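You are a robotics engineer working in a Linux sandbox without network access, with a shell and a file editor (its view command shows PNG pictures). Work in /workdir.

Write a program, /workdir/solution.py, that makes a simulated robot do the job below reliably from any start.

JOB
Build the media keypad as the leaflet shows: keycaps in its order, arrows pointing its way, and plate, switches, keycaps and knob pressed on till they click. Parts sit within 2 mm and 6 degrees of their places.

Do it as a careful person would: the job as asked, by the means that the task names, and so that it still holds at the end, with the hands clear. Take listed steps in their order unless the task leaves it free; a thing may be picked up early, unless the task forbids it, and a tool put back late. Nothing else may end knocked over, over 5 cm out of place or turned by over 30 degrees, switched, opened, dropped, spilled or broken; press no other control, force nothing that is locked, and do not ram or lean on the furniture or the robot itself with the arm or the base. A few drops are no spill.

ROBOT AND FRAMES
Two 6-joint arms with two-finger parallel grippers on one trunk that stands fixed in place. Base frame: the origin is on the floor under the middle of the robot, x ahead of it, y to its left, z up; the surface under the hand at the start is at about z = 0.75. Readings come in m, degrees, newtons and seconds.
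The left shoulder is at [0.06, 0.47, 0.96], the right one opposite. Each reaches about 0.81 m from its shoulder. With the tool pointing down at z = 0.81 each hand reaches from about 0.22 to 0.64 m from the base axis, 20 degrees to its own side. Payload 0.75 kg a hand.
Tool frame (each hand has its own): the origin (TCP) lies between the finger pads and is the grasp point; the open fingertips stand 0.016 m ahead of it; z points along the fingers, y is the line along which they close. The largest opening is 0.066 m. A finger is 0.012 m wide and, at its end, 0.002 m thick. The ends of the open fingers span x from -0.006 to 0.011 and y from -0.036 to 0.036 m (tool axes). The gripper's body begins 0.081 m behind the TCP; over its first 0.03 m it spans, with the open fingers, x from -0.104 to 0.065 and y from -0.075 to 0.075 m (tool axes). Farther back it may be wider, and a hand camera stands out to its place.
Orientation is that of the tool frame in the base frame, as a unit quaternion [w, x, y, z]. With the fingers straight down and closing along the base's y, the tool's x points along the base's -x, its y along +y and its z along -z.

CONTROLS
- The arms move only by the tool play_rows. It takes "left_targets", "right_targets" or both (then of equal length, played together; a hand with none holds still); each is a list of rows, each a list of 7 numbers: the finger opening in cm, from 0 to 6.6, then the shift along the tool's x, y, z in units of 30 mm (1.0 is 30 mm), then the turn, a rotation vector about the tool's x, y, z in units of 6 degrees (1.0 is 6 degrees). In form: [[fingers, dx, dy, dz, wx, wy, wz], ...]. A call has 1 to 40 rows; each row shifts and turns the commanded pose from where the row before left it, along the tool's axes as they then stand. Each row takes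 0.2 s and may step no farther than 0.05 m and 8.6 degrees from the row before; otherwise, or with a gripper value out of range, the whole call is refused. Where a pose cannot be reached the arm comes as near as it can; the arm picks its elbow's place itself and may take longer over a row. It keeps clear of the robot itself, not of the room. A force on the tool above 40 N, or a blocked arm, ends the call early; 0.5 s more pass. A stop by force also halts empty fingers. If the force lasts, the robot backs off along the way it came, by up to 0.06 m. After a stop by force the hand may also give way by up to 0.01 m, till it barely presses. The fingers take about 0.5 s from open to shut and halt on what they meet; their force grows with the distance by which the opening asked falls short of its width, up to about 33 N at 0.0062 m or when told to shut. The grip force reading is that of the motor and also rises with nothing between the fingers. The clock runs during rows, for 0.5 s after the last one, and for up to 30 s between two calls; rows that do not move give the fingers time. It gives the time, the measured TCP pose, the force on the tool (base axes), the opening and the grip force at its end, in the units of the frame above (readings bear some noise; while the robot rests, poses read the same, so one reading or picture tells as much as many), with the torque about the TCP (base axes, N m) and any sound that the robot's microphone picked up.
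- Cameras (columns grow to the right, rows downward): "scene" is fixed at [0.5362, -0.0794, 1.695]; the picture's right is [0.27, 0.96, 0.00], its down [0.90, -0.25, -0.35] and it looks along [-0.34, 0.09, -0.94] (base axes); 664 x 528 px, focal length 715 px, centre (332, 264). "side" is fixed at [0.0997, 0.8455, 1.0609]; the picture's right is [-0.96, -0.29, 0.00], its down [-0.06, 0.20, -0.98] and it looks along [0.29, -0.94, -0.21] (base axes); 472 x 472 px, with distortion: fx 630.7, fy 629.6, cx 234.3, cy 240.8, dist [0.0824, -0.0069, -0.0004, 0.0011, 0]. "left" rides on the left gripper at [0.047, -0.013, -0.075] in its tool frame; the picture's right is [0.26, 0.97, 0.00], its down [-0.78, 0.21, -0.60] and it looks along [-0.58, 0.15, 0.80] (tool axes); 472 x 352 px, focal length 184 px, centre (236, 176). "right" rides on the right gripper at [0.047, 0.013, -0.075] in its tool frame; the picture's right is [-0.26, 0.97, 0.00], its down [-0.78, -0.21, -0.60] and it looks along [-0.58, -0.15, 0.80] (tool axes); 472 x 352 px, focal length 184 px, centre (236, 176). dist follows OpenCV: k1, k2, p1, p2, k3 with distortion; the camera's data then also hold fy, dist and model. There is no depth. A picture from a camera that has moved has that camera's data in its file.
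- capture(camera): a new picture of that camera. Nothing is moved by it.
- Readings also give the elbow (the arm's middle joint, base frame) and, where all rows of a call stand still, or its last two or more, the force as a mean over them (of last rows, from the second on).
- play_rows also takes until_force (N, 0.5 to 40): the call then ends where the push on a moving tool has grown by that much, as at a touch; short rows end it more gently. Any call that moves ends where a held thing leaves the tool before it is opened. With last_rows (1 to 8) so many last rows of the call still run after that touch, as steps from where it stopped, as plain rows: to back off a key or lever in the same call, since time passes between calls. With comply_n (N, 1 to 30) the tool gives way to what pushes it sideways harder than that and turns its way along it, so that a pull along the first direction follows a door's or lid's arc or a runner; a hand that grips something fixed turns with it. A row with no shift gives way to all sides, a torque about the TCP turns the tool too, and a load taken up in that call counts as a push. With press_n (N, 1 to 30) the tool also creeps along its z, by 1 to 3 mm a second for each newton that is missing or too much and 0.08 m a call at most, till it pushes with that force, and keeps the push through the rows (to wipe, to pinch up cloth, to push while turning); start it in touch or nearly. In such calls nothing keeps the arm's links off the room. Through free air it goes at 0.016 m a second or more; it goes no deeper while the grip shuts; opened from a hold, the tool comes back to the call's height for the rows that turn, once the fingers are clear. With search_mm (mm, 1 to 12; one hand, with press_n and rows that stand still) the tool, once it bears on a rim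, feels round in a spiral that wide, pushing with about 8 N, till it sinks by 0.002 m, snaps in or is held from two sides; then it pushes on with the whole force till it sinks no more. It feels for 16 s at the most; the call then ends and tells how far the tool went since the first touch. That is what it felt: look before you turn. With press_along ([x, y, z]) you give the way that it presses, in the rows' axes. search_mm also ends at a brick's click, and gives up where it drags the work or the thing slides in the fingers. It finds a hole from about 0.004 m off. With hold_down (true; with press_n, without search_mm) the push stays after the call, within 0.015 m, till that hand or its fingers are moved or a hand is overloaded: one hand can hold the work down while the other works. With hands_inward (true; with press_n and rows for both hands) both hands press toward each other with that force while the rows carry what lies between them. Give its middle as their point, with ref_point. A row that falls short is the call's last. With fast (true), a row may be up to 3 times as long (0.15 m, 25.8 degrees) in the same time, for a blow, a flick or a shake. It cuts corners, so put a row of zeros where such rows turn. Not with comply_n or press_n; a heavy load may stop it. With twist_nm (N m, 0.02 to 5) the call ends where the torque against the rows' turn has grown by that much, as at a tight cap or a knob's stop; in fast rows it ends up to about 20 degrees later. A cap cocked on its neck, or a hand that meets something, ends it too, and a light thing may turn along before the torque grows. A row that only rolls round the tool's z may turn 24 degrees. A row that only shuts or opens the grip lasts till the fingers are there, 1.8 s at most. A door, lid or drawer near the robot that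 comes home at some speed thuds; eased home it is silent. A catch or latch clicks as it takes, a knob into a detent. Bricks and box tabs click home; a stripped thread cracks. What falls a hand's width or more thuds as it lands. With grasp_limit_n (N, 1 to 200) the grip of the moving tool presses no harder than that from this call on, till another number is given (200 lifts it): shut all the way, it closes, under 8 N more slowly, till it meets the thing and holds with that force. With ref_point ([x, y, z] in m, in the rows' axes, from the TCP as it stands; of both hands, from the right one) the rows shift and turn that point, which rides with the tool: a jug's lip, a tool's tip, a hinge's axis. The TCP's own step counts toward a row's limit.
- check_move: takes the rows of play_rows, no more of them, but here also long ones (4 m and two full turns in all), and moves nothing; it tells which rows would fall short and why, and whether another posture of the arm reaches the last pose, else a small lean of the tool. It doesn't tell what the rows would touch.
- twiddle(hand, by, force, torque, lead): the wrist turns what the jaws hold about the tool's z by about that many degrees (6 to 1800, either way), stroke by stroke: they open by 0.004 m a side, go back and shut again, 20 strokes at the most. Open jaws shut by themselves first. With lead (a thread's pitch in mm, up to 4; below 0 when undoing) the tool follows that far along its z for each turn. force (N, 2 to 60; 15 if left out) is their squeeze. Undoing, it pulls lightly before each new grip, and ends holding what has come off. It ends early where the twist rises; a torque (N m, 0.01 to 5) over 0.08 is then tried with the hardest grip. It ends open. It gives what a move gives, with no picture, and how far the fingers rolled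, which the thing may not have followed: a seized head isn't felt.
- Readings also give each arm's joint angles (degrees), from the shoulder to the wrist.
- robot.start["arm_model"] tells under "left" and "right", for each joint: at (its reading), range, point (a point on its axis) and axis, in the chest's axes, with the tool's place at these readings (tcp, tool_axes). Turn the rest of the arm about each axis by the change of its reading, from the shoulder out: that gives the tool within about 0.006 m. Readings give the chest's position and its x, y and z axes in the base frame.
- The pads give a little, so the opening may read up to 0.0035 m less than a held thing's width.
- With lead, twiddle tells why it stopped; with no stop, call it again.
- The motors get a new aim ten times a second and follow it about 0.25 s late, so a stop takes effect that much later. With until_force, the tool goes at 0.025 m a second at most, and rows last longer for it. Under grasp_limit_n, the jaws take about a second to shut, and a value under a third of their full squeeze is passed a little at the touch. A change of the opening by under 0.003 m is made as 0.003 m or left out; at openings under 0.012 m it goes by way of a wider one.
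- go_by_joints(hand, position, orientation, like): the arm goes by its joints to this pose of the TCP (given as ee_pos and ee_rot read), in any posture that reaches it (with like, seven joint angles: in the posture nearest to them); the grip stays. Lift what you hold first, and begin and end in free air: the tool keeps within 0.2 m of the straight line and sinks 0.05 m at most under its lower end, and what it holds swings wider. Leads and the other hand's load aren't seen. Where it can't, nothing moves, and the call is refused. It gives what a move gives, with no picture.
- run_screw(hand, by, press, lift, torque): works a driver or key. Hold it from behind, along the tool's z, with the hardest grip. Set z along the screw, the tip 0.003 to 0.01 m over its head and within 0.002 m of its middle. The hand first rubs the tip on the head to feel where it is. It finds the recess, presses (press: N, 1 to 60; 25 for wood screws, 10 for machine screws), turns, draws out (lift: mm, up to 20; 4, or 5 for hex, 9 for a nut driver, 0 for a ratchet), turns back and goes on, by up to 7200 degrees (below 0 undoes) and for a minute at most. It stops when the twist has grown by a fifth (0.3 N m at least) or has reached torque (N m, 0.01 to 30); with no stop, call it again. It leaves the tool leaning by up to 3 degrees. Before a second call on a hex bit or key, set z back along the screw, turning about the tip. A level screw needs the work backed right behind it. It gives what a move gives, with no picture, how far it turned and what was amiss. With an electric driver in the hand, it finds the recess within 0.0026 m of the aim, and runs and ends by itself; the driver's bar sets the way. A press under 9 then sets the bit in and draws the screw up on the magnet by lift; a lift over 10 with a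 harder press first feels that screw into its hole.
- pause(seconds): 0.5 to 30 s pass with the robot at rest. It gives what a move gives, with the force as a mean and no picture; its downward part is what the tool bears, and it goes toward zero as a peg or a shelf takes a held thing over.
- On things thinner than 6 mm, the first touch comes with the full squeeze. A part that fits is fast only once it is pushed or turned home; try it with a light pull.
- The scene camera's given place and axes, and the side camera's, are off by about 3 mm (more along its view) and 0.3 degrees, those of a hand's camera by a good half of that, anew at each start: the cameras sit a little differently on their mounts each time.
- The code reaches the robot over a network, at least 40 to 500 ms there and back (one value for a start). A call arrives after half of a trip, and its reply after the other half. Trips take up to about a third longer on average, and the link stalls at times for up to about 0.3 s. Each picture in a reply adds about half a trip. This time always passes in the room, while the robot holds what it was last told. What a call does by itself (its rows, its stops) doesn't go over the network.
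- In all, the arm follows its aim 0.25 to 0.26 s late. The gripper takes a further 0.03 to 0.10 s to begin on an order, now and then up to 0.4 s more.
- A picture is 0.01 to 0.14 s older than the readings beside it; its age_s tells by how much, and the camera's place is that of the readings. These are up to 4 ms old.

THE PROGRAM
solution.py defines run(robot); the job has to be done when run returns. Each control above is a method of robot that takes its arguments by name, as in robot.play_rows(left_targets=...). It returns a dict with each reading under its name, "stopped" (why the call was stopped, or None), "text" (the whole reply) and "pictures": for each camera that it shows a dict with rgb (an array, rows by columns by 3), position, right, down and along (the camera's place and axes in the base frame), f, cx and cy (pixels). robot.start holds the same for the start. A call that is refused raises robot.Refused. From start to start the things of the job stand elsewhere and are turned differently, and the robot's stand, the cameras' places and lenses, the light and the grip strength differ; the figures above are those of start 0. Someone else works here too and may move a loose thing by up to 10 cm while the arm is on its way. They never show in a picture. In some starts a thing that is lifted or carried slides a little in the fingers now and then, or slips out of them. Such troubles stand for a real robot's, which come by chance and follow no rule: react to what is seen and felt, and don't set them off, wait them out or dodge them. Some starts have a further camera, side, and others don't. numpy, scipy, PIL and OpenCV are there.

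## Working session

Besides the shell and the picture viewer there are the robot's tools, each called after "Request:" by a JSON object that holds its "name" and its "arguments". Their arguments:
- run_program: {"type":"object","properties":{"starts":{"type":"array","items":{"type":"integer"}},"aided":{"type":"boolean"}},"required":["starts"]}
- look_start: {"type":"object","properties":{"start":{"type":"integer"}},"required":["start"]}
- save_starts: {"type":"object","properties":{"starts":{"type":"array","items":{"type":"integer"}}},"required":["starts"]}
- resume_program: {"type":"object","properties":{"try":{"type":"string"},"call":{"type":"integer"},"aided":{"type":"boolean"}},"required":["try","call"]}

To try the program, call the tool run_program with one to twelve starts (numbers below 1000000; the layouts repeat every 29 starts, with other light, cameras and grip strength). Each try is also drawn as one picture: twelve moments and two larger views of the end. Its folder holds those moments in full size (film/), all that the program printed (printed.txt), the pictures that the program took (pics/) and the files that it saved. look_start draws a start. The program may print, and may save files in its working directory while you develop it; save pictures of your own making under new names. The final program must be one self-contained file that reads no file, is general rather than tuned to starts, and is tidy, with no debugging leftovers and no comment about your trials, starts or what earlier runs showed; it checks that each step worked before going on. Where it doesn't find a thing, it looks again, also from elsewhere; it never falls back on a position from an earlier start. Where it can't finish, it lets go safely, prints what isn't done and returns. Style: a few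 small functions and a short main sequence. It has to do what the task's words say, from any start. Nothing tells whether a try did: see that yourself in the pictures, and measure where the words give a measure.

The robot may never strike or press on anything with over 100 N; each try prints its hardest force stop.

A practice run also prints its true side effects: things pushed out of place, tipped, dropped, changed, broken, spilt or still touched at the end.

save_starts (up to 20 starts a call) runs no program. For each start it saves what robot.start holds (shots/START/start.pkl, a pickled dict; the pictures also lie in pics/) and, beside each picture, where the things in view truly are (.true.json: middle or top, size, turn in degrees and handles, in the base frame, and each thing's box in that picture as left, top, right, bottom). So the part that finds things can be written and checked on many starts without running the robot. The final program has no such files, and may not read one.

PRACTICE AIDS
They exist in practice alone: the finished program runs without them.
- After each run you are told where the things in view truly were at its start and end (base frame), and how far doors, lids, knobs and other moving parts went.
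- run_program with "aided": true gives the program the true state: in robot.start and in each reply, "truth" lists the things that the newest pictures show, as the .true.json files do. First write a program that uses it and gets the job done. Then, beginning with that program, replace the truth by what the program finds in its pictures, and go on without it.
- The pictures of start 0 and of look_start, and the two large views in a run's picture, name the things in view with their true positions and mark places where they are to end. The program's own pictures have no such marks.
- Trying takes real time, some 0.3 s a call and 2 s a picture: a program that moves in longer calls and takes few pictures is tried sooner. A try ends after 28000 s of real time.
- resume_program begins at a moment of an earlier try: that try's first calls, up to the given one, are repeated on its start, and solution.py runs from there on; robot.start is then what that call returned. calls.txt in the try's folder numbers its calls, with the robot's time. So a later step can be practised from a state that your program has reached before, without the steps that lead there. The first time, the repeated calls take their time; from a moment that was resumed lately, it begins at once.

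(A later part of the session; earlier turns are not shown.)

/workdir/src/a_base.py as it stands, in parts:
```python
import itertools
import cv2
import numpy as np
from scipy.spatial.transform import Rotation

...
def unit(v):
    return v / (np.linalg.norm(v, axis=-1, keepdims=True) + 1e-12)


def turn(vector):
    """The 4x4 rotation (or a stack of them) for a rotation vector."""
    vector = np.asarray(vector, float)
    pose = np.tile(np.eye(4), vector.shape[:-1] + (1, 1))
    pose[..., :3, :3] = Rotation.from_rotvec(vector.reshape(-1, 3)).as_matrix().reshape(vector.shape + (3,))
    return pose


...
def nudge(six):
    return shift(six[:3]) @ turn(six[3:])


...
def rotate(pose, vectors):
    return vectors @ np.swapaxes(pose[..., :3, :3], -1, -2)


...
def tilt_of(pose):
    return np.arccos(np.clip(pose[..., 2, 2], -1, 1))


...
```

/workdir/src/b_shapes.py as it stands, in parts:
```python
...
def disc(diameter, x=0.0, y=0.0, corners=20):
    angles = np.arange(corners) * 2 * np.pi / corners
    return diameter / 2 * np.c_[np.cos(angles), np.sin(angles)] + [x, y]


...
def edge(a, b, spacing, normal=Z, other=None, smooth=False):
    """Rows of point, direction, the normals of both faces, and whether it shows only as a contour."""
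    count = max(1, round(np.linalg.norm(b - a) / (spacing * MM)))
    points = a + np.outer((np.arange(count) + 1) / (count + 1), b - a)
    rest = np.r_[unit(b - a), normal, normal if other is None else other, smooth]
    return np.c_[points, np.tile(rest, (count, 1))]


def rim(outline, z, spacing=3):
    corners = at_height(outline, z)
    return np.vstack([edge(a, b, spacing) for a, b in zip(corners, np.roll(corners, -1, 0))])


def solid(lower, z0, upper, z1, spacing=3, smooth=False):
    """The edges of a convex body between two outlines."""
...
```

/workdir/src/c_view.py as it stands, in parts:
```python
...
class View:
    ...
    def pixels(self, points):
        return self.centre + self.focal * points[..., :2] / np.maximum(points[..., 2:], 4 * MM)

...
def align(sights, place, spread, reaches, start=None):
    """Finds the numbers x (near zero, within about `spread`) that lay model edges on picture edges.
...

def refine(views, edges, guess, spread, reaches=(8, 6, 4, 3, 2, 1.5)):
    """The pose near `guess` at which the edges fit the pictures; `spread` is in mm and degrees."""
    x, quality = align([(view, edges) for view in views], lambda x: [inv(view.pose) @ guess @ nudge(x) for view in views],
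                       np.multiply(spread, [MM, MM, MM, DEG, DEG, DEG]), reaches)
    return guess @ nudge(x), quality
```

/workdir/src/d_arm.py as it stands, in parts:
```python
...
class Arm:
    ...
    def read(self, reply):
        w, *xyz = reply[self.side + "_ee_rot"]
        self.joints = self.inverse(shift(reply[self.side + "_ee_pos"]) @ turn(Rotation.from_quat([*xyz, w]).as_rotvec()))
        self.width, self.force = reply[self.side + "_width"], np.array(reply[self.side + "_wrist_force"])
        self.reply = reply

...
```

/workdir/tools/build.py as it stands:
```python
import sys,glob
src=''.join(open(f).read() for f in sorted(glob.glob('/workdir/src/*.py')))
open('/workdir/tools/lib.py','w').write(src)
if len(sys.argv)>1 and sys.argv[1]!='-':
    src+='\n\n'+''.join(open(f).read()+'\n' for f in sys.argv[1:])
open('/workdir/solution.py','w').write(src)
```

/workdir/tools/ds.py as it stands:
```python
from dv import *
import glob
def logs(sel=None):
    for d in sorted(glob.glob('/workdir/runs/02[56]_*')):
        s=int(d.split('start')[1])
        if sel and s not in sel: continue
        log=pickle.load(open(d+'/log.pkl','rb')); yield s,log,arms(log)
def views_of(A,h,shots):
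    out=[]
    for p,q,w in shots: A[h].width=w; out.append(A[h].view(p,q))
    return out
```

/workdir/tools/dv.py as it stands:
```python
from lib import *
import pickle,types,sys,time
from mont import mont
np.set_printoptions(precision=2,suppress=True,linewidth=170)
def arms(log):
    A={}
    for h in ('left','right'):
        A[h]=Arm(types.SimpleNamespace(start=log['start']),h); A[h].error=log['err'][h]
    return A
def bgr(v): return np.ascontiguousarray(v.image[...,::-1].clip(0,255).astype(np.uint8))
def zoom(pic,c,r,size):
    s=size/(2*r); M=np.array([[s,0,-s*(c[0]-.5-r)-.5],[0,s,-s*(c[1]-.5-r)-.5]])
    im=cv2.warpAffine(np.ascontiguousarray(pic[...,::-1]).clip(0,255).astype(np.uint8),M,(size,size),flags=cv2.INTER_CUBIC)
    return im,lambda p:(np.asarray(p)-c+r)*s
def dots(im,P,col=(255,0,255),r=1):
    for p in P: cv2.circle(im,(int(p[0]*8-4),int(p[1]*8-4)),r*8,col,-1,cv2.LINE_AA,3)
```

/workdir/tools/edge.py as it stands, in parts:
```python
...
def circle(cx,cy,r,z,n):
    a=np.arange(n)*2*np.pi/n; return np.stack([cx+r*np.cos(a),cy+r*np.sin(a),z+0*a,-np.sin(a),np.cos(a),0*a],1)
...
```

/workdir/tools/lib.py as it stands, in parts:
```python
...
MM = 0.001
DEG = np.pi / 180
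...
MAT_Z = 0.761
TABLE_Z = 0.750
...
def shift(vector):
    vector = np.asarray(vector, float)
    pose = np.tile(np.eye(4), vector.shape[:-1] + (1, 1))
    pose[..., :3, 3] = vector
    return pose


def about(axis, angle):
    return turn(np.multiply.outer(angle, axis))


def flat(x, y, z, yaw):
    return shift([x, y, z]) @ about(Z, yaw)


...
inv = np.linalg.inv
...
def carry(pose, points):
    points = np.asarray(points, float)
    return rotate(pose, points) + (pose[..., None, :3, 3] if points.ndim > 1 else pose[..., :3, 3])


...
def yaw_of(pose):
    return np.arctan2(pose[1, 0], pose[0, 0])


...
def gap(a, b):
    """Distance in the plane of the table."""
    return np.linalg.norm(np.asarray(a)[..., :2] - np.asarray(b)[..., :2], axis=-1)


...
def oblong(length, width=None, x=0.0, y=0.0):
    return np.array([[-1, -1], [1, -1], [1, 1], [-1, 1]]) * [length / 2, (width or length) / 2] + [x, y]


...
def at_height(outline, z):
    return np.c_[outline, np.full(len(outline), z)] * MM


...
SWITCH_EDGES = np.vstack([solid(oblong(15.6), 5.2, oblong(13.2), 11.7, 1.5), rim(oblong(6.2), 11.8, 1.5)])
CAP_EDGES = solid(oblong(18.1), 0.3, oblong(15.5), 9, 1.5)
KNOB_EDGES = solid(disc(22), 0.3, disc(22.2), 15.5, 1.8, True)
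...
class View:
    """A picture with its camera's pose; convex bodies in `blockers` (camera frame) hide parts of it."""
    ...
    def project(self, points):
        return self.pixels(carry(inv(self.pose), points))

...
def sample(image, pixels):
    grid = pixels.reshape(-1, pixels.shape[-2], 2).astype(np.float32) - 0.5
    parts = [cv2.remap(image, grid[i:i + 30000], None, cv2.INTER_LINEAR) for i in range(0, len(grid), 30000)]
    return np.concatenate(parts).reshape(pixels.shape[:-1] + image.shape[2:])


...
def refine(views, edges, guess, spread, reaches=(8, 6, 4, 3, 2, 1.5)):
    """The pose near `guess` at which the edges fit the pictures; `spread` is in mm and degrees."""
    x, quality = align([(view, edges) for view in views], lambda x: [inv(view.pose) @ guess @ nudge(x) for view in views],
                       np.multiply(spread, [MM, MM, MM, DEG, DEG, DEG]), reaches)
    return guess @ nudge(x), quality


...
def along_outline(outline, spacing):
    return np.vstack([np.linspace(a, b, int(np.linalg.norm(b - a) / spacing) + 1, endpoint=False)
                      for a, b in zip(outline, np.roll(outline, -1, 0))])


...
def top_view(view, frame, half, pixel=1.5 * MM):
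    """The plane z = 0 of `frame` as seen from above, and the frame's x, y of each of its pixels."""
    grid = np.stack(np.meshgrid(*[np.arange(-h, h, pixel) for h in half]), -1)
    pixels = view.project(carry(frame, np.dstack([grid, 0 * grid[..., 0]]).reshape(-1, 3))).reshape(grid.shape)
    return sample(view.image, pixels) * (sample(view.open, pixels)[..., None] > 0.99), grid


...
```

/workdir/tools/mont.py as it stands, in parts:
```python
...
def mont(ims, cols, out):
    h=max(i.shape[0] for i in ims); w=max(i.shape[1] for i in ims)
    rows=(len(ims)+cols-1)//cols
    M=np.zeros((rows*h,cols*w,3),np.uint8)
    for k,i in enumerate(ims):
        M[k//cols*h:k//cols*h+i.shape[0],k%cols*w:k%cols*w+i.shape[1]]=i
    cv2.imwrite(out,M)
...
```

View /workdir/tmp/a.png

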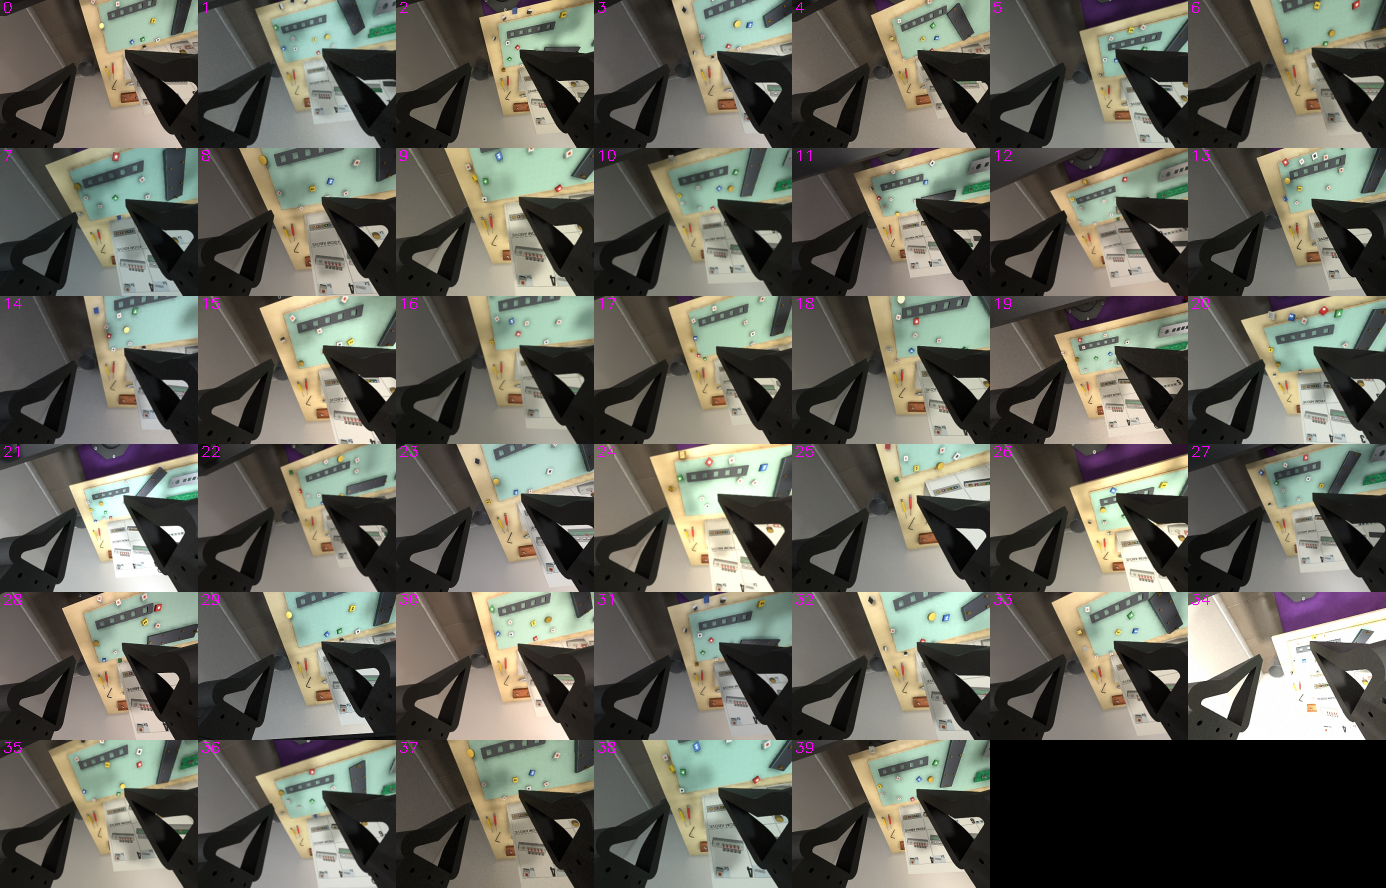

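```bash
cd /workdir/tools; cat > t_col.py <<'E'
from ds import *
rng=np.random.default_rng(0)
def px(v,P):
    p=v.project(P); ok=sample(v.open,p)>.99; return sample(v.image,p)[ok]
def U(n,*r): return np.column_stack([rng.uniform(a,b,n) for a,b in r])*MM
D={}; lab={}
for s,log,A in logs():
    if s==34: continue
    B=log['board']; sc=View(log['scene'])
    for k,(h,t,shots,n) in enumerate(log['close']):
        if not n: continue
        V=views_of(A,h,shots); c=carry(log['fix'],t['centre']); floor=MAT_Z if c[2]>.7635 else TABLE_Z
        name={'keycap':'cap','key switch':'switch','knurled knob':'knob'}[t['name']]
        mats=[np.median(px(v,carry(B,U(600,(-290,290),(-100,100),(0,0)))),0) for v in V]
        def add(cl,P,vs=None):
            for v,m in zip(V,mats):
                x=px(v,P); D.setdefault(cl,[]).append(np.log((x+10)/(m+10)))
        loc=carry(inv(B),c)/MM
        P=U(300,(loc[0]-40,loc[0]+40),(loc[1]-40,loc[1]+40),(0,0)); far=gap(P,loc*MM)>.022
        others=np.array([carry(inv(B)@log['fix'],o['centre']) for o in log['things'] if o['name'] in('keycap','key switch','knurled knob')])
        far&=gap(P[:,None],others).min(1)>.022
        add('mat',carry(B,P[far&(P[:,0]<.285)&(P[:,0]>.05)&(abs(P[:,1])<.095)&~((abs(P[:,1]+.055)<.025)&(P[:,0]<.27))][:30].tolist()+[[9,9,9]]))
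        add('table',carry(B,(P[far&(P[:,0]>.31)&(P[:,0]<.34)&(abs(P[:,1])<.11)][:60]-.011*Z).tolist()+[[9,9,9]]))
        add('rack',carry(B,U(5,(80,250),(-46,-43),(6,6))))
        add('leaflet',carry(B,U(5,(-200,200),(146,148),(10,10))))
        if t['tilt']<3:
            T=flat(*c[:2],floor,t['yaw']*DEG+yaw_of(log['fix'])); E=dict(cap=CAP_EDGES,switch=SWITCH_EDGES,knob=KNOB_EDGES)[name]
            T,q=refine(V[:1],E,T,(2,2,.3,.3,.3,2),(4,3,2,1.5))
            if q<.3: continue
            V=V[:1]
            if name=='cap':
                P=carry(T,at_height(along_outline(oblong(13),2),9)); m=np.median(np.log((px(V[0],P)+10)/(mats[0]+10)),0); u,w=m[0]-m[1],m[2]-m[1]
                col='red' if u>.9 else 'blue' if w>.35 else 'yellow' if w<-.45 and u>.2 else 'green' if u<0.05 else 'white'; lab[s,k]=col; add(col,P)
                if col=='white': add('black',carry(T,U(20,(-1.5,1.5),(-1.5,1.5),(9,9))))
            if name=='switch': add('white',carry(T,at_height(along_outline(oblong(10.5),6),11.7))); add('orange',carry(T,U(8,(-2,2),(-2,2),(12,12))))
            if name=='knob': add('gold',carry(T,U(30,(-6,6),(-6,6),(15.5,15.5))))
        elif name=='knob': add('gold2',c+U(80,(-5,5),(-5,5),(-5,5)))
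        elif t['tilt']>140 and name=='switch': add('black2',c+U(60,(-3,3),(-3,3),(3,3)))
        elif t['tilt']==180:
            P=c+U(60,(-5,5),(-5,5),(2,2)); m=np.median(np.log((px(V[0],P)+10)/(mats[0]+10)),0); u,w=m[0]-m[1],m[2]-m[1]
            col='red' if u>.9 else 'blue' if w>.25 else 'yellow' if w<-.45 and u>.2 else 'green' if u<0.05 else 'white'; lab[s,k]=col; add(col+'2',P)
im=np.full((700,1400,3),235,np.uint8)
C=dict(mat=(170,200,120),table=(110,160,200),rack=(90,90,90),leaflet=(255,0,255),red=(0,0,255),blue=(255,0,0),yellow=(0,220,220),green=(0,140,0),white=(255,255,0),black=(0,0,0),orange=(0,120,255),gold=(0,90,130))
for k,v in D.items():
    x=np.vstack(v); f=np.c_[x[:,0]-x[:,1],x[:,2]-x[:,1],x.mean(1)]; print('%-8s'%k,len(x),np.median(f,0),1.48*np.median(abs(f-np.median(f,0)),0),np.percentile(f[:,2],[2,98]))
    for a,b,c in f[rng.permutation(len(f))[:700]]:
        cv2.circle(im,(int(200+a*280),int(300-b*280)),1,C[k.rstrip('2')],-1); cv2.circle(im,(int(900+a*280),int(200-c*200)),1,C[k.rstrip('2')],-1)
cv2.imwrite('/workdir/tmp/a.png',im)
E
python3 t_col.py
```

```text
mat      5960 [-0.01 -0.   -0.02] [0.02 0.01 0.17] [-0.64  0.35]
table    2332 [ 0.28 -0.17 -0.  ] [0.02 0.03 0.18] [-0.45  0.41]
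rack     534 [ 0.15  0.13 -0.62] [0.02 0.02 0.18] [-1.25 -0.28]
leaflet  224 [0.2  0.02 0.13] [0.02 0.02 0.17] [-0.67  0.56]
white    496 [0.18 0.06 0.16] [0.03 0.03 0.2 ] [-0.32  0.54]
orange   328 [ 0.82 -0.24 -0.47] [0.14 0.17 0.37] [-1.16  0.49]
yellow   252 [ 0.34 -0.9  -0.23] [0.02 0.12 0.18] [-0.77  0.1 ]
blue2    360 [-0.09  0.53 -0.87] [0.11 0.08 0.48] [-1.9  -0.33]
green    252 [-0.41 -0.42 -0.59] [0.05 0.04 0.12] [-1.02 -0.34]
red      224 [ 1.06  0.01 -0.39] [0.1  0.03 0.39] [-0.96  0.06]
gold2    960 [ 0.4  -0.73 -0.55] [0.05 0.16 0.42] [-1.41  0.42]
black2   540 [ 0.19  0.07 -1.11] [0.02 0.05 0.29] [-1.71 -0.71]
white2   900 [ 0.2   0.04 -0.42] [0.02 0.02 0.4 ] [-1.12  0.33]
gold     210 [ 0.38 -0.68 -0.54] [0.03 0.02 0.27] [-1.48  0.2 ]
black    120 [ 0.19  0.09 -1.  ] [0.03 0.03 0.6 ] [-1.56  0.05]
blue     196 [-0.23  0.54 -0.41] [0.06 0.04 0.28] [-0.82 -0.07]
green2   360 [-0.31 -0.33 -0.8 ] [0.15 0.11 0.66] [-2.05  0.04]
yellow2  180 [ 0.36 -0.76 -0.43] [0.02 0.15 0.15] [-1.32 -0.21]
```

View /workdir/tmp/a.png

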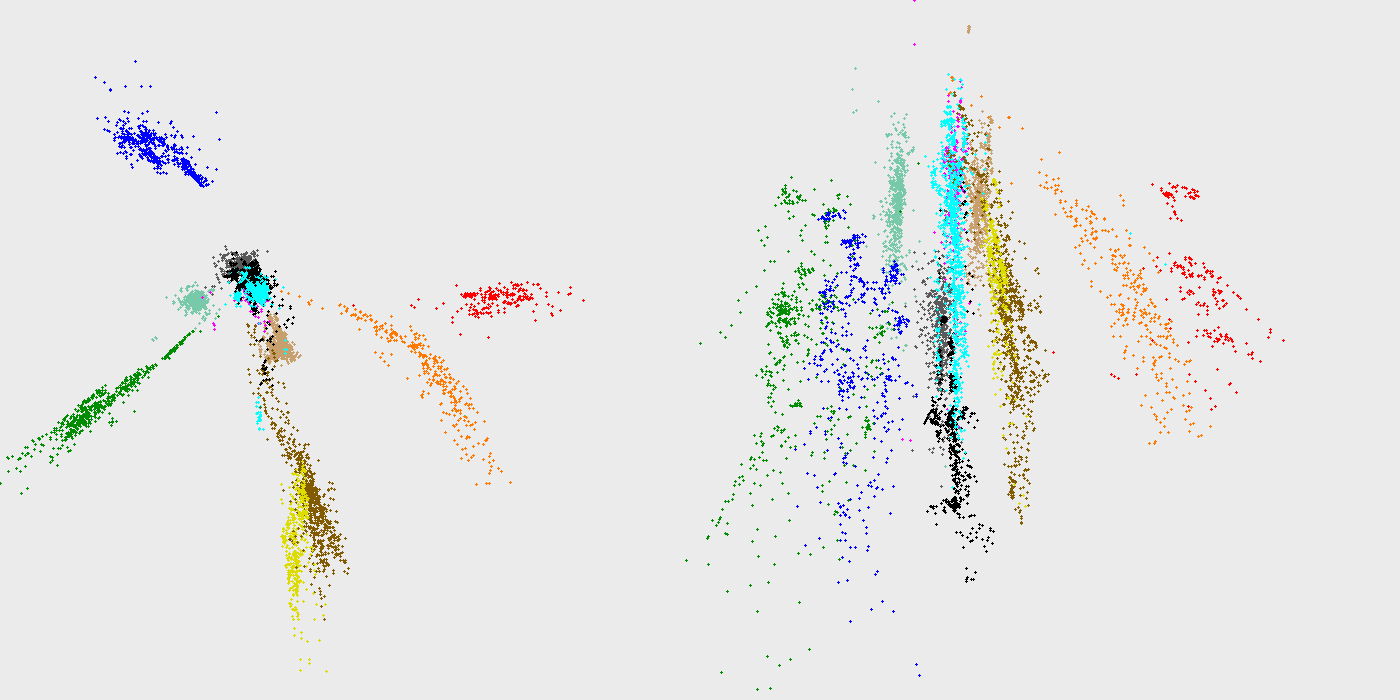

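```bash
cd /workdir/tools; cat > t_sym.py <<'E'
from ds import *
acc={}
for s,log,A in logs():
    if s==34: continue
    B=log['board']
    for k,(h,t,shots,n) in enumerate(log['close']):
        if not n or t['name']!='keycap' or t['tilt'] not in(0,180): continue
        V=views_of(A,h,shots); c=carry(log['fix'],t['centre']); floor=MAT_Z if c[2]>.7635 else TABLE_Z
        T=flat(*c[:2],floor,t['yaw']*DEG+yaw_of(log['fix']))
        if t['tilt']: T=T@shift([0,0,.009])@about(X,np.pi)
        T,q=refine(V[:1],CAP_EDGES,T,(2,2,.3,.3,.3,2),(4,3,2,1.5))
        if q<.3: continue
        im,_=top_view(V[0],T@shift([0,0,.009*(t['tilt']==0)]),(.011,.011),.1*MM); m=im[40:50,40:180].mean((0,1)); u,w=np.log(m[0]/m[1]),np.log(m[2]/m[1])
        col='red' if u>.7 else 'blue' if w>.25 else 'yellow' if w<-.45 and u>-.1 else 'green' if u<-.25 else 'white'
        if t['tilt']: col='under'
        acc.setdefault(col,[]).append(im/im.mean()*100)
ims=[]
for k,v in acc.items():
    im=cv2.resize(np.mean(v,0)[::-1,:,::-1].clip(0,255).astype(np.uint8),None,fx=2,fy=2)
    for i in range(-10,11,2): cv2.line(im,(220+i*20,430),(220+i*20,440),(255,0,255)); cv2.line(im,(0,220+i*20),(8,220+i*20),(255,0,255))
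    cv2.putText(im,f'{k} {len(v)}',(10,14),0,.5,(255,0,255),1); ims.append(im)
mont(ims,3,'/workdir/tmp/a.png')
E
python3 t_sym.py
```

```text
(no output)
```

View /workdir/tmp/a.png

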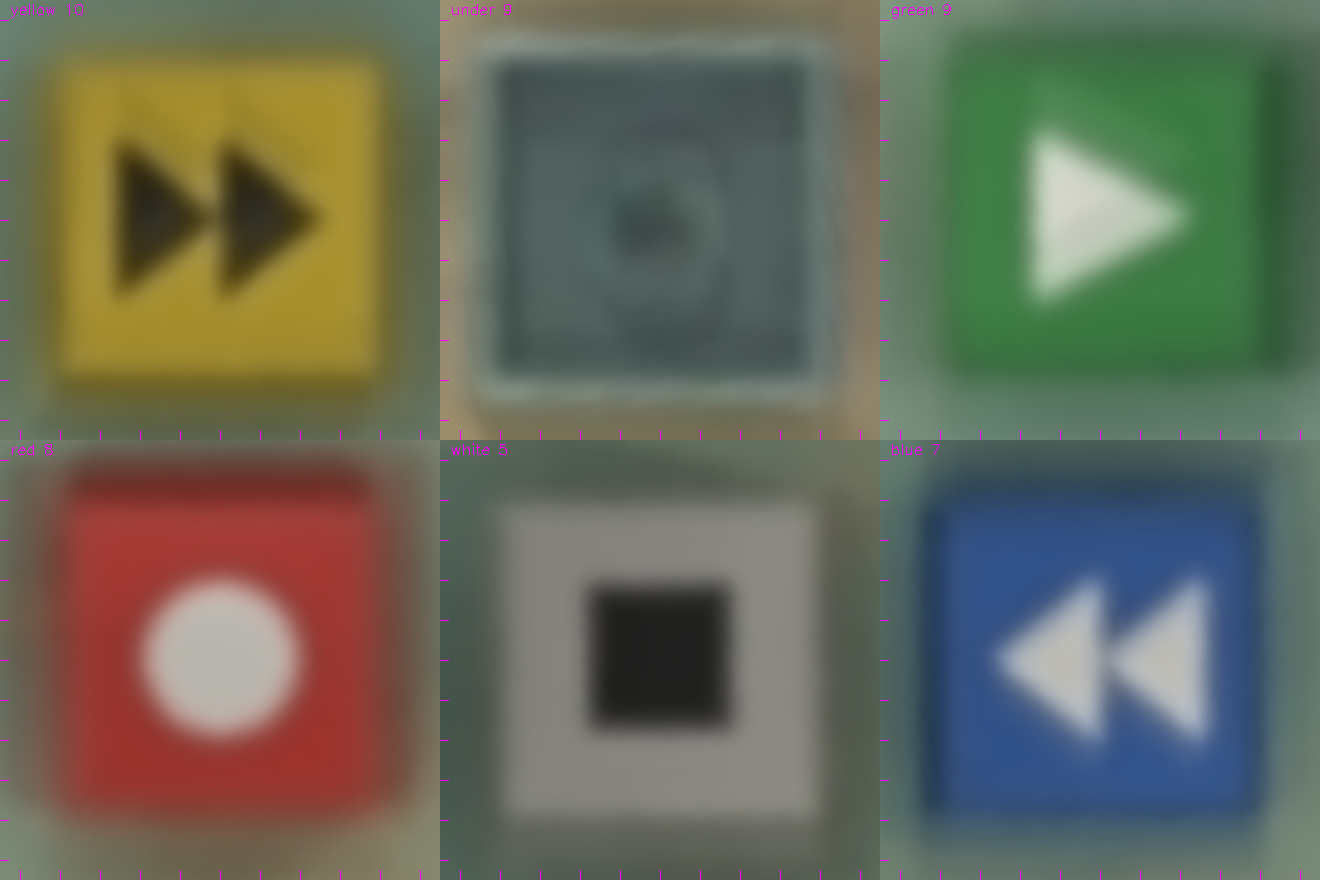

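```bash
cd /workdir; python3 - <<'E'
p='src/b_shapes.py'; s=open(p).read()
s=s[:s.index("SWITCH_EDGES")].rstrip()+'''

# Colours as (log red/green, log blue/green), measured from neutral grey.
MINT, WOOD, PLYWOOD = np.array([[-0.2, -0.06], [0.09, -0.24], [0.22, -0.33]])
HUES = dict(blue=(-0.45, 0.5), green=(-0.62, -0.5), yellow=(0.2, -0.95), red=(0.9, -0.05), orange=(0.68, -0.34))
PAINTS = list(HUES) + ["white", "black", "ground"]


def within(outline, points):
    sides, offsets = np.roll(outline, -1, 0) - outline, points[:, None, :2] - outline
    return (sides[:, 0] * offsets[..., 1] >= sides[:, 1] * offsets[..., 0]).all(1)


def face(outline, z, up, paint, marks=(), spacing=1.0):
    """Rows of point, normal times area and paint for a level face that bears marks (outline, paint)."""
    grid = np.stack(np.meshgrid(*[np.arange(-11.5, 12) * spacing] * 2), -1).reshape(-1, 2)
    grid = grid[within(outline, grid)]
    paints = np.full(len(grid), PAINTS.index(paint))
    for shape, ink in marks:
        paints[within(shape, grid)] = PAINTS.index(ink)
    return np.c_[at_height(grid, z), np.tile(up * Z * spacing ** 2, (len(grid), 1)), paints]


def walls(lower, z0, upper, z1, paint):
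    """Rows like those of `face`, for the walls between two outlines."""
    low, high, rows = at_height(lower, z0), at_height(upper, z1), []
    for i in range(len(low)):
        along, up = (low[i] - low[i - 1] + high[i] - high[i - 1]) / 2 / MM, (high[i] - low[i]) / MM
        counts = [int(np.linalg.norm(side) / 1.3) + 1 for side in (along, up)]
        for u, v in itertools.product(*[(np.arange(count) + 0.5) / count for count in counts]):
            point = (1 - v) * (u * low[i] + (1 - u) * low[i - 1]) + v * (u * high[i] + (1 - u) * high[i - 1])
            rows.append([*point, *np.cross(along, up) / np.prod(counts), PAINTS.index(paint)])
    return np.array(rows)


def arrow(back, tip, half):
    return np.array([[back, -half], [tip, 0], [back, half]])[::1 if tip > back else -1]


@dataclass(eq=False)
class Kind:
    """A kind of small part. Its frame lies in the middle of its underside, with x toward the knob's end."""
    name: str
    edges: np.ndarray
    skin: np.ndarray
    corners: np.ndarray
    width: float
    middle: float           # the height of its middle
    rests: tuple            # the tilts at which it lies still
    turns: int              # in how many ways it fits its place


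def keycap(colour, ink, symbol, turns):
    body = oblong(18.1), 0, oblong(15.6), 9
    skin = [walls(*body, colour), face(body[0], 0, -1, colour), face(body[2], 9, 1, colour, [(mark, ink) for mark in symbol])]
    return Kind(colour + " keycap", solid(*body, 1.5), np.vstack(skin),
                np.vstack([at_height(*body[:2]), at_height(*body[2:])]), 18, 4.5, (0, 98, 180), turns)


def key_switch():
    base, top, stem = (oblong(12.6), 0, oblong(14.6), 5), (oblong(15.6), 5.2, oblong(13.2), 11.7), (oblong(4), 11.7, oblong(4), 15)
    edges = [solid(*top, 1.5), rim(oblong(6.2), 11.8, 1.5), rim(base[0], 0, 1.5, -Z)]
    skin = [walls(*base, "black"), face(base[0], 0, -1, "black"), walls(*top, "white"), walls(*stem, "orange"),
            face(top[2], 11.7, 1, "white", [(oblong(6.2), "orange")])]
    corners = [at_height(*level) for level in (base[:2], top[:2], top[2:], (disc(4.2, corners=4), 15))]
    return Kind("switch", np.vstack(edges), np.vstack(skin), np.vstack(corners), 15.6, 7, (0, 73, 104, 146), 4)


def knob():
    body = disc(22), 0, disc(22.1), 15.7
    skin = [walls(*body, "yellow"), face(body[0], 0, -1, "yellow", spacing=1.5), face(body[2], 15.7, 1, "yellow", spacing=1.5)]
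    return Kind("knob", np.vstack([solid(*body, 1.8, True), rim(disc(6.5, corners=10), 0, 1, -Z)]), np.vstack(skin),
                np.vstack([at_height(*body[:2]), at_height(*body[2:])]), 22, 8, (0, 90, 180), 24)


SWITCH, KNOB = key_switch(), knob()
KEYCAPS = [keycap("blue", "white", [arrow(5.2, 0, 4.3), arrow(0, -5.2, 4.3)], 1),
           keycap("green", "white", [arrow(-3.5, 4.7, 4.6)], 1),
           keycap("yellow", "black", [arrow(-5.2, 0, 4.3), arrow(0, 5.2, 4.3)], 1),
           keycap("white", "black", [oblong(7.2)], 4),
           keycap("red", "white", [disc(8)], 4)]
KINDS = [SWITCH, *KEYCAPS, KNOB]


'''
s=s.replace('''def rim(outline, z, spacing=3):
    corners = at_height(outline, z)
    return np.vstack([edge(a, b, spacing) for''','''def rim(outline, z, spacing=3, normal=Z):
    corners = at_height(outline, z)
    return np.vstack([edge(a, b, spacing, normal) for''')
open(p,'w').write(s)
p='src/a_base.py'; s=open(p).read()
s=s.replace("import itertools\nimport cv2","import itertools\nfrom dataclasses import dataclass\n\nimport cv2"); open(p,'w').write(s)
p='src/c_view.py'; s=open(p).read()
old=s[s.index("def refine("):]
s=s.replace(old,'''def refine(views, edges, guess, spread, reaches=(8, 6, 4, 3, 2, 1.5), frame=None):
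    """The pose near `guess` at which the edges fit the pictures; `spread` is in mm and degrees along `frame`."""
    frame = guess if frame is None else frame
    nudged = lambda x: frame @ nudge(x) @ inv(frame) @ guess
    x, quality = align([(view, edges) for view in views], lambda x: [inv(view.pose) @ nudged(x) for view in views],
                       np.multiply(spread, [MM, MM, MM, DEG, DEG, DEG]), reaches)
    return nudged(x), quality


''')
open(p,'w').write(s)
E
cat > src/h_parts.py <<'E'
# ---------------------------------------------------------------- recognising small parts

def to_segment(points, a, b):
    """The squared distance from the segment between a and b."""
    x, y, (dx, dy) = points[..., 0] - a[0], points[..., 1] - a[1], b - a
    share = np.clip((x * dx + y * dy) / (dx * dx + dy * dy + 1e-9), 0, 1)
    return (x - share * dx) ** 2 + (y - share * dy) ** 2


def paint_shares(view, board):
    """For each pixel, how likely it shows each of PAINTS. The mat sets the white balance."""
    level = np.log(view.image + 5)
    hue = level[..., ::2] - level[..., 1:2]
    spots = view.project(carry(board, at_height(np.mgrid[-285:286:5, -95:96:5].reshape(2, -1).T, 0)))
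    on_mat = sample(hue, spots)[(sample(view.open, spots) > 0.99) & (sample(view.image, spots).max(1) < 245)]
    mat = MINT
    for spread in (0.15, 0.08, 0.04):
        weights = np.exp(-((on_mat - mat) ** 2).sum(1) / spread ** 2 / 2)
        mat = (weights @ on_mat + 1e-3 * MINT) / (weights.sum() + 1e-3)
    hue -= (mat - MINT).astype(np.float32)
    misfit = [to_segment(hue, 0.5 * np.float32(full), 1.5 * np.float32(full)) / 0.1 ** 2 for full in HUES.values()]
    misfit += [(hue ** 2).sum(2) / 0.065 ** 2,
               np.minimum(to_segment(hue, MINT, WOOD), to_segment(hue, WOOD, PLYWOOD)) / 0.05 ** 2]
    *hues, grey, ground = np.exp(-np.minimum(misfit, 50) / 2).astype(np.float32)
    light = level.mean(2)
    light -= cv2.blur(light * ground, (45, 45)) / (cv2.blur(ground, (45, 45)) + 1e-9)
    shares = np.dstack([*hues, grey / (1 + np.exp(-5 * (light + 0.8))), grey / (1 + np.exp(6 * (light + 0.5))), ground])
    return shares * (view.open / (sum(hues) + grey + ground + 0.03))[..., None]


def likeness(views, skin, poses):
    """For each pose, the area (mm² a view) on which the pictures show the part's paints rather than the ground."""
    total = 0
    for view in views:
        placed = (inv(view.pose) @ poses).astype(np.float32)
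        facing = np.maximum(-np.einsum("ni,nij->nj", unit(placed[:, :3, 3]), placed[:, :3, :3]) @ skin[:, 3:6].T, 0)
        rows, columns, count = view.shares.shape
        column, row = np.moveaxis(view.pixels(carry(placed, skin[:, :3])).astype(np.int32), -1, 0)
        cell = (row.clip(0, rows - 1) * columns + column.clip(0, columns - 1)) * count
        total += (facing * (view.shares.take(cell + skin[:, 6].astype(int)) - view.shares.take(cell + count - 1))).sum(1)
    return total / len(views)


def lying(kind, guesses):
    """Poses for rows of x, y, yaw, lean about x and y, resting tilt, and the height of what it lies on."""
    poses = turn(guesses[:, 3:6] * [1, 1, 0]) @ about(Z, guesses[:, 2]) @ about(Y, guesses[:, 5])
    poses[:, :2, 3] = guesses[:, :2] - poses[:, :2, 2] * kind.middle * MM
    poses[:, 2, 3] = guesses[:, 6] - rotate(poses, kind.corners)[..., 2].min(1)
    return poses


def search(views, kind, point, floors, rest, leaning):
    """The likeliest pose near the point for a part that lies at this tilt, or leans from there."""
    random = np.random.default_rng(0)
    skin = kind.skin[::4] * [1, 1, 1, 4, 4, 4, 1]
    spread = np.array([5 * MM, 5 * MM, 2, 0.45 * leaning, 0.45 * leaning, 0, 0])
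    best = np.array([[*point[:2], 0, 0, 0, rest * DEG, floor] for floor in floors])
    for count, keep in ((600, 24), (300, 12), (200, 8), (150, 5), (100, 1)):
        guesses = np.vstack([best, np.resize(best, (count, 7)) + random.normal(size=(count, 7)) * spread])
        scores = likeness(views, skin, lying(kind, guesses)) * (np.hypot(*guesses[:, 3:5].T) < 55 * DEG)
        best = guesses[np.argsort(-scores)[:keep]]
        spread = np.minimum(spread * 0.55, [2 * MM, 2 * MM, 0.3, 0.2, 0.2, 0, 0])
    return lying(kind, best)[0]


def centre(kind, pose):
    return carry(pose, kind.middle * MM * Z)


def fit_part(views, kind, guess, leaning):
    """Refines the pose by the part's edges; gives it with a score and the share of the edges found."""
    spread = (1.5, 1.5, 1, 6, 6, 6) if leaning else (1.5, 1.5, 0.4, 1, 1, 6)
    pose, quality = refine(views, kind.edges, guess, spread, (4, 3, 2, 1.5), shift(centre(kind, guess)))
    turned = pose @ about(Z, np.arange(4) * np.pi / 2)
    areas = likeness(views, kind.skin, turned)
    return areas.max(), quality, turned[areas.argmax()]


def candidates(views, point, floors):
    near = point + np.mgrid[-8:9:2, -8:9:2, 0:1].reshape(3, -1).T * MM
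    seen = np.mean([sample(view.shares[..., i].copy(), view.project(near)).mean() for view in views for i in range(7)])
    out = []
    for kind in KINDS:
        paint = int(kind.skin[0, 6])
        if np.mean([sample(view.shares[..., paint].copy(), view.project(near)).mean() for view in views]) < 0.05 and kind is not SWITCH: continue
        for rest, leaning in itertools.product(kind.rests, (False, True)):
            if leaning and rest not in (0, 180): continue
            out.append((kind, rest, leaning, *fit_part(views, kind, search(views, kind, point, floors, rest, leaning), leaning)))
    return out
E
cat > tools/t_rec.py <<'E'
from ds import *
res=[]; rng=np.random.default_rng(1)
for s,log,A in logs():
    if s==34: continue
    B=log['board']
    for k,(h,t,shots,n) in enumerate(log['close']):
        if not n: continue
        V=views_of(A,h,shots); c=carry(log['fix'],t['centre']); t0=time.time()
        for v in V: v.shares=paint_shares(v,B)
        t1=time.time(); p=c+rng.normal(size=3)*[2,2,1]*MM; loc=abs(carry(inv(B),p)[:2])/MM-[295,105]
        floors=[MAT_Z]*int(loc.max()<12)+[TABLE_Z]*int(loc.max()>-6)
        C=candidates(V,p,floors); res.append((s,k,t,c,[(x[0].name,)+x[1:] for x in C]))
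        C.sort(key=lambda x:-x[3]-100*x[4])
        if t['tilt']>3 or C[0][1]!=0 or C[0][2]: print(s,k,t['name'][:6],t['tilt'],'%.2f %.1f'%(t1-t0,time.time()-t1),' | '.join('%s %d%s %d %.2f T%d d%.1f'%(x[0].name[:6],x[1],'L'*x[2],x[3],x[4],tilt_of(x[5])/DEG,np.linalg.norm(centre(x[0],x[5])-c)/MM) for x in C[:3]),flush=True)
pickle.dump(res,open('/workdir/tmp/rec.pkl','wb'))
E
python3 tools/build.py; cd tools; time python3 t_rec.py | head -90
```

```text
31 0 key sw 104 0.07 0.3 switch 104 40 0.40 T104 d1.2 | switch 73 38 0.22 T72 d3.5 | white  98 31 0.19 T98 d2.9
31 1 key sw 0 0.03 0.2 switch 0L 127 0.46 T3 d1.5 | switch 0 124 0.45 T0 d0.9 | switch 73 57 0.19 T72 d2.3
31 2 keycap 0 0.04 0.4 yellow 0L 298 0.65 T0 d2.1 | yellow 0 296 0.57 T0 d1.6 | yellow 180L 293 0.41 T162 d1.8
31 4 key sw 104 0.06 0.3 switch 146 95 0.08 T146 d23.8 | switch 104 29 0.41 T102 d1.9 | switch 0L 49 0.19 T45 d5.0
31 5 key sw 104 0.05 0.3 switch 104 34 0.36 T102 d3.0 | switch 73 29 0.25 T73 d1.2 | switch 0L 8 0.27 T40 d5.6
31 6 keycap 180 0.05 0.3 blue k 180L 275 0.47 T176 d2.4 | blue k 180 262 0.47 T178 d1.4 | blue k 0L 237 0.43 T27 d5.5
31 7 keycap 0 0.03 0.4 green  0L 305 0.53 T5 d2.1 | green  180 279 0.46 T179 d1.2 | green  180L 274 0.46 T175 d1.0
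31 8 keycap 0 0.04 0.2 white  0L 208 0.41 T2 d3.3 | white  0 208 0.39 T0 d3.1 | white  180L 205 0.33 T170 d2.2
31 10 knurle 34 0.05 0.5 knob 0L 435 0.43 T32 d3.1 | knob 180L 431 0.36 T147 d2.9 | knob 90 387 0.16 T90 d3.4
49 0 key sw 0 0.04 0.2 switch 0L 191 0.52 T2 d0.8 | switch 0 191 0.51 T0 d0.7 | switch 73 86 0.23 T72 d1.8
49 1 key sw 146 0.06 0.3 switch 146 108 0.35 T145 d1.3 | switch 104 104 0.26 T104 d0.6 | switch 0L 44 0.34 T13 d1.5
49 4 keycap 37 0.05 0.5 blue k 180L 278 0.49 T152 d3.5 | blue k 0L 258 0.35 T24 d1.6 | blue k 180 231 0.29 T179 d6.9
49 6 keycap 47 0.05 0.5 red ke 0L 269 0.51 T51 d0.5 | red ke 180L 236 0.44 T155 d3.3 | red ke 180 194 0.26 T179 d7.5
49 7 key sw 73 0.05 0.3 switch 73 66 0.54 T72 d1.3 | switch 0L 58 0.34 T55 d0.9 | white  0L 15 0.17 T54 d2.4
49 9 keycap 180 0.05 0.4 white  180L 261 0.54 T175 d1.0 | white  180 259 0.53 T179 d0.9 | white  0L 200 0.39 T29 d4.1
49 10 knurle 0 0.03 0.5 knob 0L 152 0.48 T3 d0.8 | knob 180L 156 0.41 T176 d1.4 | knob 0 140 0.48 T0 d0.6
29 0 key sw 0 0.03 0.2 switch 0L 203 0.39 T1 d1.6 | switch 0 195 0.36 T0 d1.3 | white  180 96 0.15 T179 d3.1
29 3 keycap 46 0.05 0.5 red ke 0L 239 0.39 T44 d0.5 | red ke 180L 204 0.24 T138 d2.4 | red ke 98 158 0.15 T98 d5.1
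29 4 key sw 0 0.03 0.2 switch 0L 165 0.59 T0 d0.8 | switch 0 166 0.57 T0 d0.4 | white  180 195 0.15 T179 d22.1
29 5 key sw 0 0.03 0.2 switch 0L 176 0.61 T2 d1.3 | switch 0 166 0.60 T0 d0.7 | switch 73 74 0.31 T73 d2.6
29 6 key sw 104 0.05 0.7 white  180L 174 0.12 T155 d18.8 | white  180 163 0.14 T179 d19.4 | white  0L 161 0.14 T48 d20.5
29 7 keycap 0 0.03 0.4 blue k 0L 328 0.72 T0 d1.9 | blue k 0 329 0.71 T0 d1.8 | blue k 180 293 0.56 T179 d0.8
29 9 keycap 0 0.03 0.4 yellow 0L 282 0.50 T0 d1.7 | yellow 0 280 0.50 T0 d1.6 | yellow 180 279 0.47 T178 d0.9
33 0 key sw 0 0.03 0.2 switch 0L 163 0.44 T11 d1.7 | switch 0 159 0.41 T0 d1.1 | switch 73 100 0.31 T72 d10.4
33 1 key sw 0 0.03 0.2 switch 0L 179 0.52 T2 d2.7 | switch 0 166 0.43 T0 d2.3 | switch 73 77 0.26 T73 d2.5
33 2 key sw 0 0.03 0.2 switch 0L 184 0.44 T6 d3.7 | switch 0 155 0.33 T0 d1.5 | switch 73 88 0.24 T72 d2.6
33 3 key sw 0 0.03 0.3 switch 0L 175 0.48 T2 d2.8 | switch 0 163 0.44 T0 d2.6 | switch 73 86 0.28 T72 d1.5
33 4 key sw 0 0.03 0.3 switch 0L 173 0.33 T7 d9.6 | switch 0 154 0.36 T0 d2.3 | white  180 108 0.26 T179 d13.8
33 5 keycap 0 0.04 0.4 blue k 0L 299 0.51 T9 d1.8 | blue k 0 289 0.48 T0 d2.1 | blue k 180 249 0.45 T179 d2.6
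33 7 keycap 0 0.03 0.4 yellow 0L 233 0.44 T2 d2.6 | yellow 180 247 0.25 T179 d1.4 | yellow 180L 235 0.29 T168 d1.9
33 8 keycap 180 0.05 0.4 white  180 214 0.39 T179 d1.9 | white  180L 203 0.44 T173 d4.4 | white  0L 194 0.30 T31 d5.8
33 9 keycap 0 0.03 0.4 red ke 0L 281 0.72 T0 d2.0 | red ke 0 278 0.71 T0 d2.0 | red ke 180L 236 0.59 T172 d3.3
33 10 knurle 90 0.06 0.6 knob 90 252 0.44 T90 d2.3 | knob 180L 217 0.27 T170 d1.6 | knob 0 211 0.26 T0 d2.5
36 0 key sw 0 0.04 0.3 switch 0L 99 0.45 T1 d1.4 | switch 0 100 0.43 T0 d1.5 | switch 73 35 0.20 T72 d3.3
36 1 keycap 0 0.03 0.4 yellow 180L 256 0.39 T168 d2.7 | yellow 180 258 0.31 T179 d2.3 | yellow 0L 242 0.38 T2 d4.3
36 2 key sw 0 0.03 0.2 switch 0L 163 0.34 T1 d1.7 | switch 0 164 0.28 T0 d1.0 | switch 73 72 0.19 T73 d3.3
36 3 key sw 0 0.03 0.3 switch 0L 70 0.30 T2 d2.6 | switch 0 68 0.24 T0 d0.7 | white  0L 54 0.21 T57 d2.9
36 6 keycap 180 0.05 0.4 blue k 180L 281 0.41 T170 d1.2 | blue k 180 274 0.39 T179 d0.6 | blue k 0L 264 0.32 T21 d3.6
36 8 keycap 180 0.05 0.4 white  180L 202 0.28 T156 d4.3 | white  0L 190 0.35 T35 d3.5 | white  180 186 0.34 T178 d0.7
36 9 keycap 0 0.04 0.4 red ke 0L 264 0.38 T3 d1.2 | red ke 0 257 0.34 T0 d0.9 | red ke 180L 224 0.44 T165 d2.0
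36 10 knurle 0 0.03 0.4 knob 0L 393 0.38 T3 d1.7 | knob 180L 391 0.33 T176 d2.1 | knob 0 384 0.34 T0 d0.6
39 0 key sw 147 0.05 0.3 switch 146 126 0.38 T145 d1.4 | white  0L 105 0.23 T29 d3.4 | white  0 98 0.18 T0 d5.6
39 2 key sw 0 0.03 0.2 switch 0L 123 0.55 T1 d0.9 | switch 0 124 0.53 T0 d0.6 | switch 73 59 0.25 T72 d1.2
39 3 key sw 0 0.03 0.3 switch 0L 136 0.51 T0 d2.3 | switch 0 143 0.43 T0 d0.9 | switch 73 60 0.27 T73 d2.5
39 6 keycap 180 0.05 0.4 white  180L 250 0.35 T169 d3.9 | white  180 226 0.43 T178 d2.0 | white  0L 212 0.40 T29 d4.6
39 7 keycap 0 0.03 0.4 red ke 0L 280 0.60 T1 d0.9 | red ke 0 279 0.59 T0 d0.8 | red ke 180L 239 0.50 T166 d1.7
39 9 key sw 0 0.03 0.2 switch 0L 127 0.44 T10 d0.8 | switch 0 124 0.40 T0 d1.7 | switch 73 51 0.21 T73 d1.8
41 1 keycap 0 0.03 0.4 blue k 0L 320 0.73 T1 d1.8 | blue k 0 319 0.71 T1 d1.3 | blue k 180L 279 0.62 T167 d1.5
41 2 keycap 180 0.05 0.7 green  180 252 0.58 T179 d1.1 | green  180L 237 0.65 T176 d2.1 | green  0 217 0.41 T0 d3.0
41 3 keycap 0 0.03 0.4 red ke 0L 286 0.71 T2 d2.0 | red ke 0 287 0.68 T0 d1.7 | red ke 180L 250 0.75 T178 d1.6
41 4 key sw 0 0.03 0.2 switch 0L 75 0.45 T1 d3.1 | switch 0 76 0.36 T0 d0.9 | white  0L 37 0.23 T57 d3.2
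41 10 knurle 90 0.05 0.6 knob 90 395 0.39 T91 d1.0 | knob 180L 351 0.25 T159 d0.6 | knob 0L 354 0.23 T11 d0.7
42 0 keycap 0 0.04 0.4 green  0L 295 0.56 T4 d1.2 | green  0 289 0.58 T0 d0.9 | green  180L 239 0.47 T165 d1.5
42 2 key sw 5 0.05 0.4 white  180 233 0.09 T179 d22.2 | white  180L 217 0.14 T162 d20.9 | white  0L 193 0.15 T6 d18.9
42 3 key sw 0 0.04 0.3 switch 0L 138 0.47 T2 d0.9 | switch 0 136 0.45 T0 d0.6 | switch 73 66 0.19 T72 d1.7
42 4 key sw 0 0.03 0.3 white  180 148 0.26 T179 d21.6 | white  180L 142 0.30 T154 d21.3 | white  98 130 0.15 T97 d20.0
42 5 key sw 0 0.04 0.3 switch 0L 162 0.44 T9 d1.6 | switch 0 161 0.36 T0 d1.1 | switch 73 70 0.19 T72 d3.8
42 6 keycap 46 0.06 0.6 blue k 0L 304 0.46 T44 d0.5 | blue k 180L 274 0.44 T161 d3.9 | blue k 180 242 0.27 T179 d8.1
42 8 keycap 0 0.04 0.3 white  0L 258 0.47 T4 d2.5 | white  0 216 0.25 T0 d1.6 | switch 0L 195 0.33 T7 d3.0
42 10 knurle 0 0.04 0.4 knob 180L 420 0.48 T177 d2.2 | knob 0 405 0.46 T0 d0.5 | knob 180 411 0.38 T179 d0.9
51 0 key sw 104 0.06 0.4 white  180 194 0.11 T179 d24.4 | white  180L 170 0.10 T167 d21.4 | white  0L 155 0.07 T21 d22.1
51 1 key sw 0 0.04 0.3 switch 0L 129 0.65 T2 d0.2 | switch 0 131 0.62 T0 d0.3 | switch 73 61 0.32 T72 d1.3
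51 2 key sw 0 0.04 0.3 switch 0L 143 0.63 T1 d0.7 | switch 0 143 0.62 T0 d0.7 | switch 73 67 0.29 T72 d1.5
51 3 keycap 0 0.04 0.4 yellow 0L 285 0.64 T0 d1.2 | yellow 0 284 0.63 T0 d1.1 | yellow 180L 291 0.47 T167 d1.0
51 4 knurle 0 0.04 0.4 knob 0L 397 0.52 T3 d0.5 | knob 180 403 0.43 T179 d1.0 | knob 0 385 0.60 T0 d0.2
51 8 keycap 180 0.05 0.4 green  180L 284 0.69 T178 d0.8 | green  180 284 0.67 T179 d0.8 | green  0 241 0.43 T1 d1.2
51 10 keycap 47 0.06 0.6 red ke 0L 261 0.55 T48 d1.0 | red ke 180L 239 0.45 T143 d2.5 | red ke 180 203 0.39 T179 d7.5
53 0 key sw 73 0.05 0.4 switch 73 61 0.38 T72 d1.2 | white  98 39 0.19 T98 d1.2 | switch 0L 25 0.20 T32 d2.2
53 1 key sw 0 0.03 0.3 switch 0L 165 0.47 T0 d1.6 | switch 0 159 0.45 T0 d1.2 | white  180L 77 0.15 T126 d2.6
53 2 keycap 0 0.04 0.4 blue k 0L 322 0.58 T1 d1.2 | blue k 0 323 0.58 T0 d1.1 | blue k 180L 288 0.47 T176 d1.6
53 3 key sw 0 0.03 0.3 switch 0L 152 0.37 T2 d1.0 | switch 0 154 0.35 T0 d0.9 | switch 73 73 0.19 T73 d1.4
53 5 key sw 0 0.03 0.3 switch 0L 162 0.35 T5 d1.7 | switch 0 157 0.30 T0 d1.3 | white  98 70 0.15 T97 d1.6
53 6 keycap 0 0.04 0.4 green  0L 299 0.52 T1 d1.4 | green  0 294 0.52 T0 d0.8 | green  180L 265 0.62 T168 d0.9
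53 7 keycap 180 0.05 0.6 yellow 180L 300 0.38 T176 d1.4 | yellow 180 306 0.31 T179 d0.7 | yellow 0L 276 0.32 T14 d1.3
53 10 knurle 90 0.06 0.6 knob 90 390 0.45 T89 d1.3 | knob 180L 368 0.28 T157 d1.4 | knob 0L 368 0.28 T34 d1.3
55 0 key sw 0 0.04 0.3 switch 0L 159 0.49 T1 d1.4 | switch 0 157 0.41 T0 d0.5 | white  98 82 0.20 T97 d1.2
55 2 key sw 0 0.03 0.3 switch 0L 148 0.46 T2 d0.7 | switch 0 147 0.44 T0 d0.7 | switch 73 65 0.26 T72 d2.2
55 3 keycap 0 0.04 0.4 blue k 0L 299 0.47 T6 d1.9 | blue k 0 290 0.54 T0 d2.4 | blue k 180L 276 0.61 T164 d1.9
55 4 keycap 0 0.04 0.4 green  0L 279 0.59 T1 d0.6 | green  0 279 0.57 T0 d1.6 | green  180L 260 0.51 T170 d1.5
55 6 keycap 0 0.04 0.4 red ke 0L 271 0.71 T1 d1.4 | red ke 0 271 0.70 T0 d1.3 | red ke 180L 226 0.65 T165 d1.7
55 8 key sw 146 0.06 0.4 switch 146 54 0.29 T145 d1.8 | switch 104 32 0.16 T104 d0.4 | switch 73 14 0.19 T73 d1.9
55 9 keycap 180 0.05 0.8 white  0L 121 0.46 T31 d4.4 | white  180 84 0.53 T179 d0.9 | white  180L 86 0.39 T161 d4.3
55 10 knurle 0 0.03 0.4 knob 0L 411 0.46 T3 d2.5 | knob 180L 411 0.41 T176 d2.8 | knob 0 385 0.38 T0 d0.6
real	0m48.802s
user	0m48.550s
sys	0m0.289s
```

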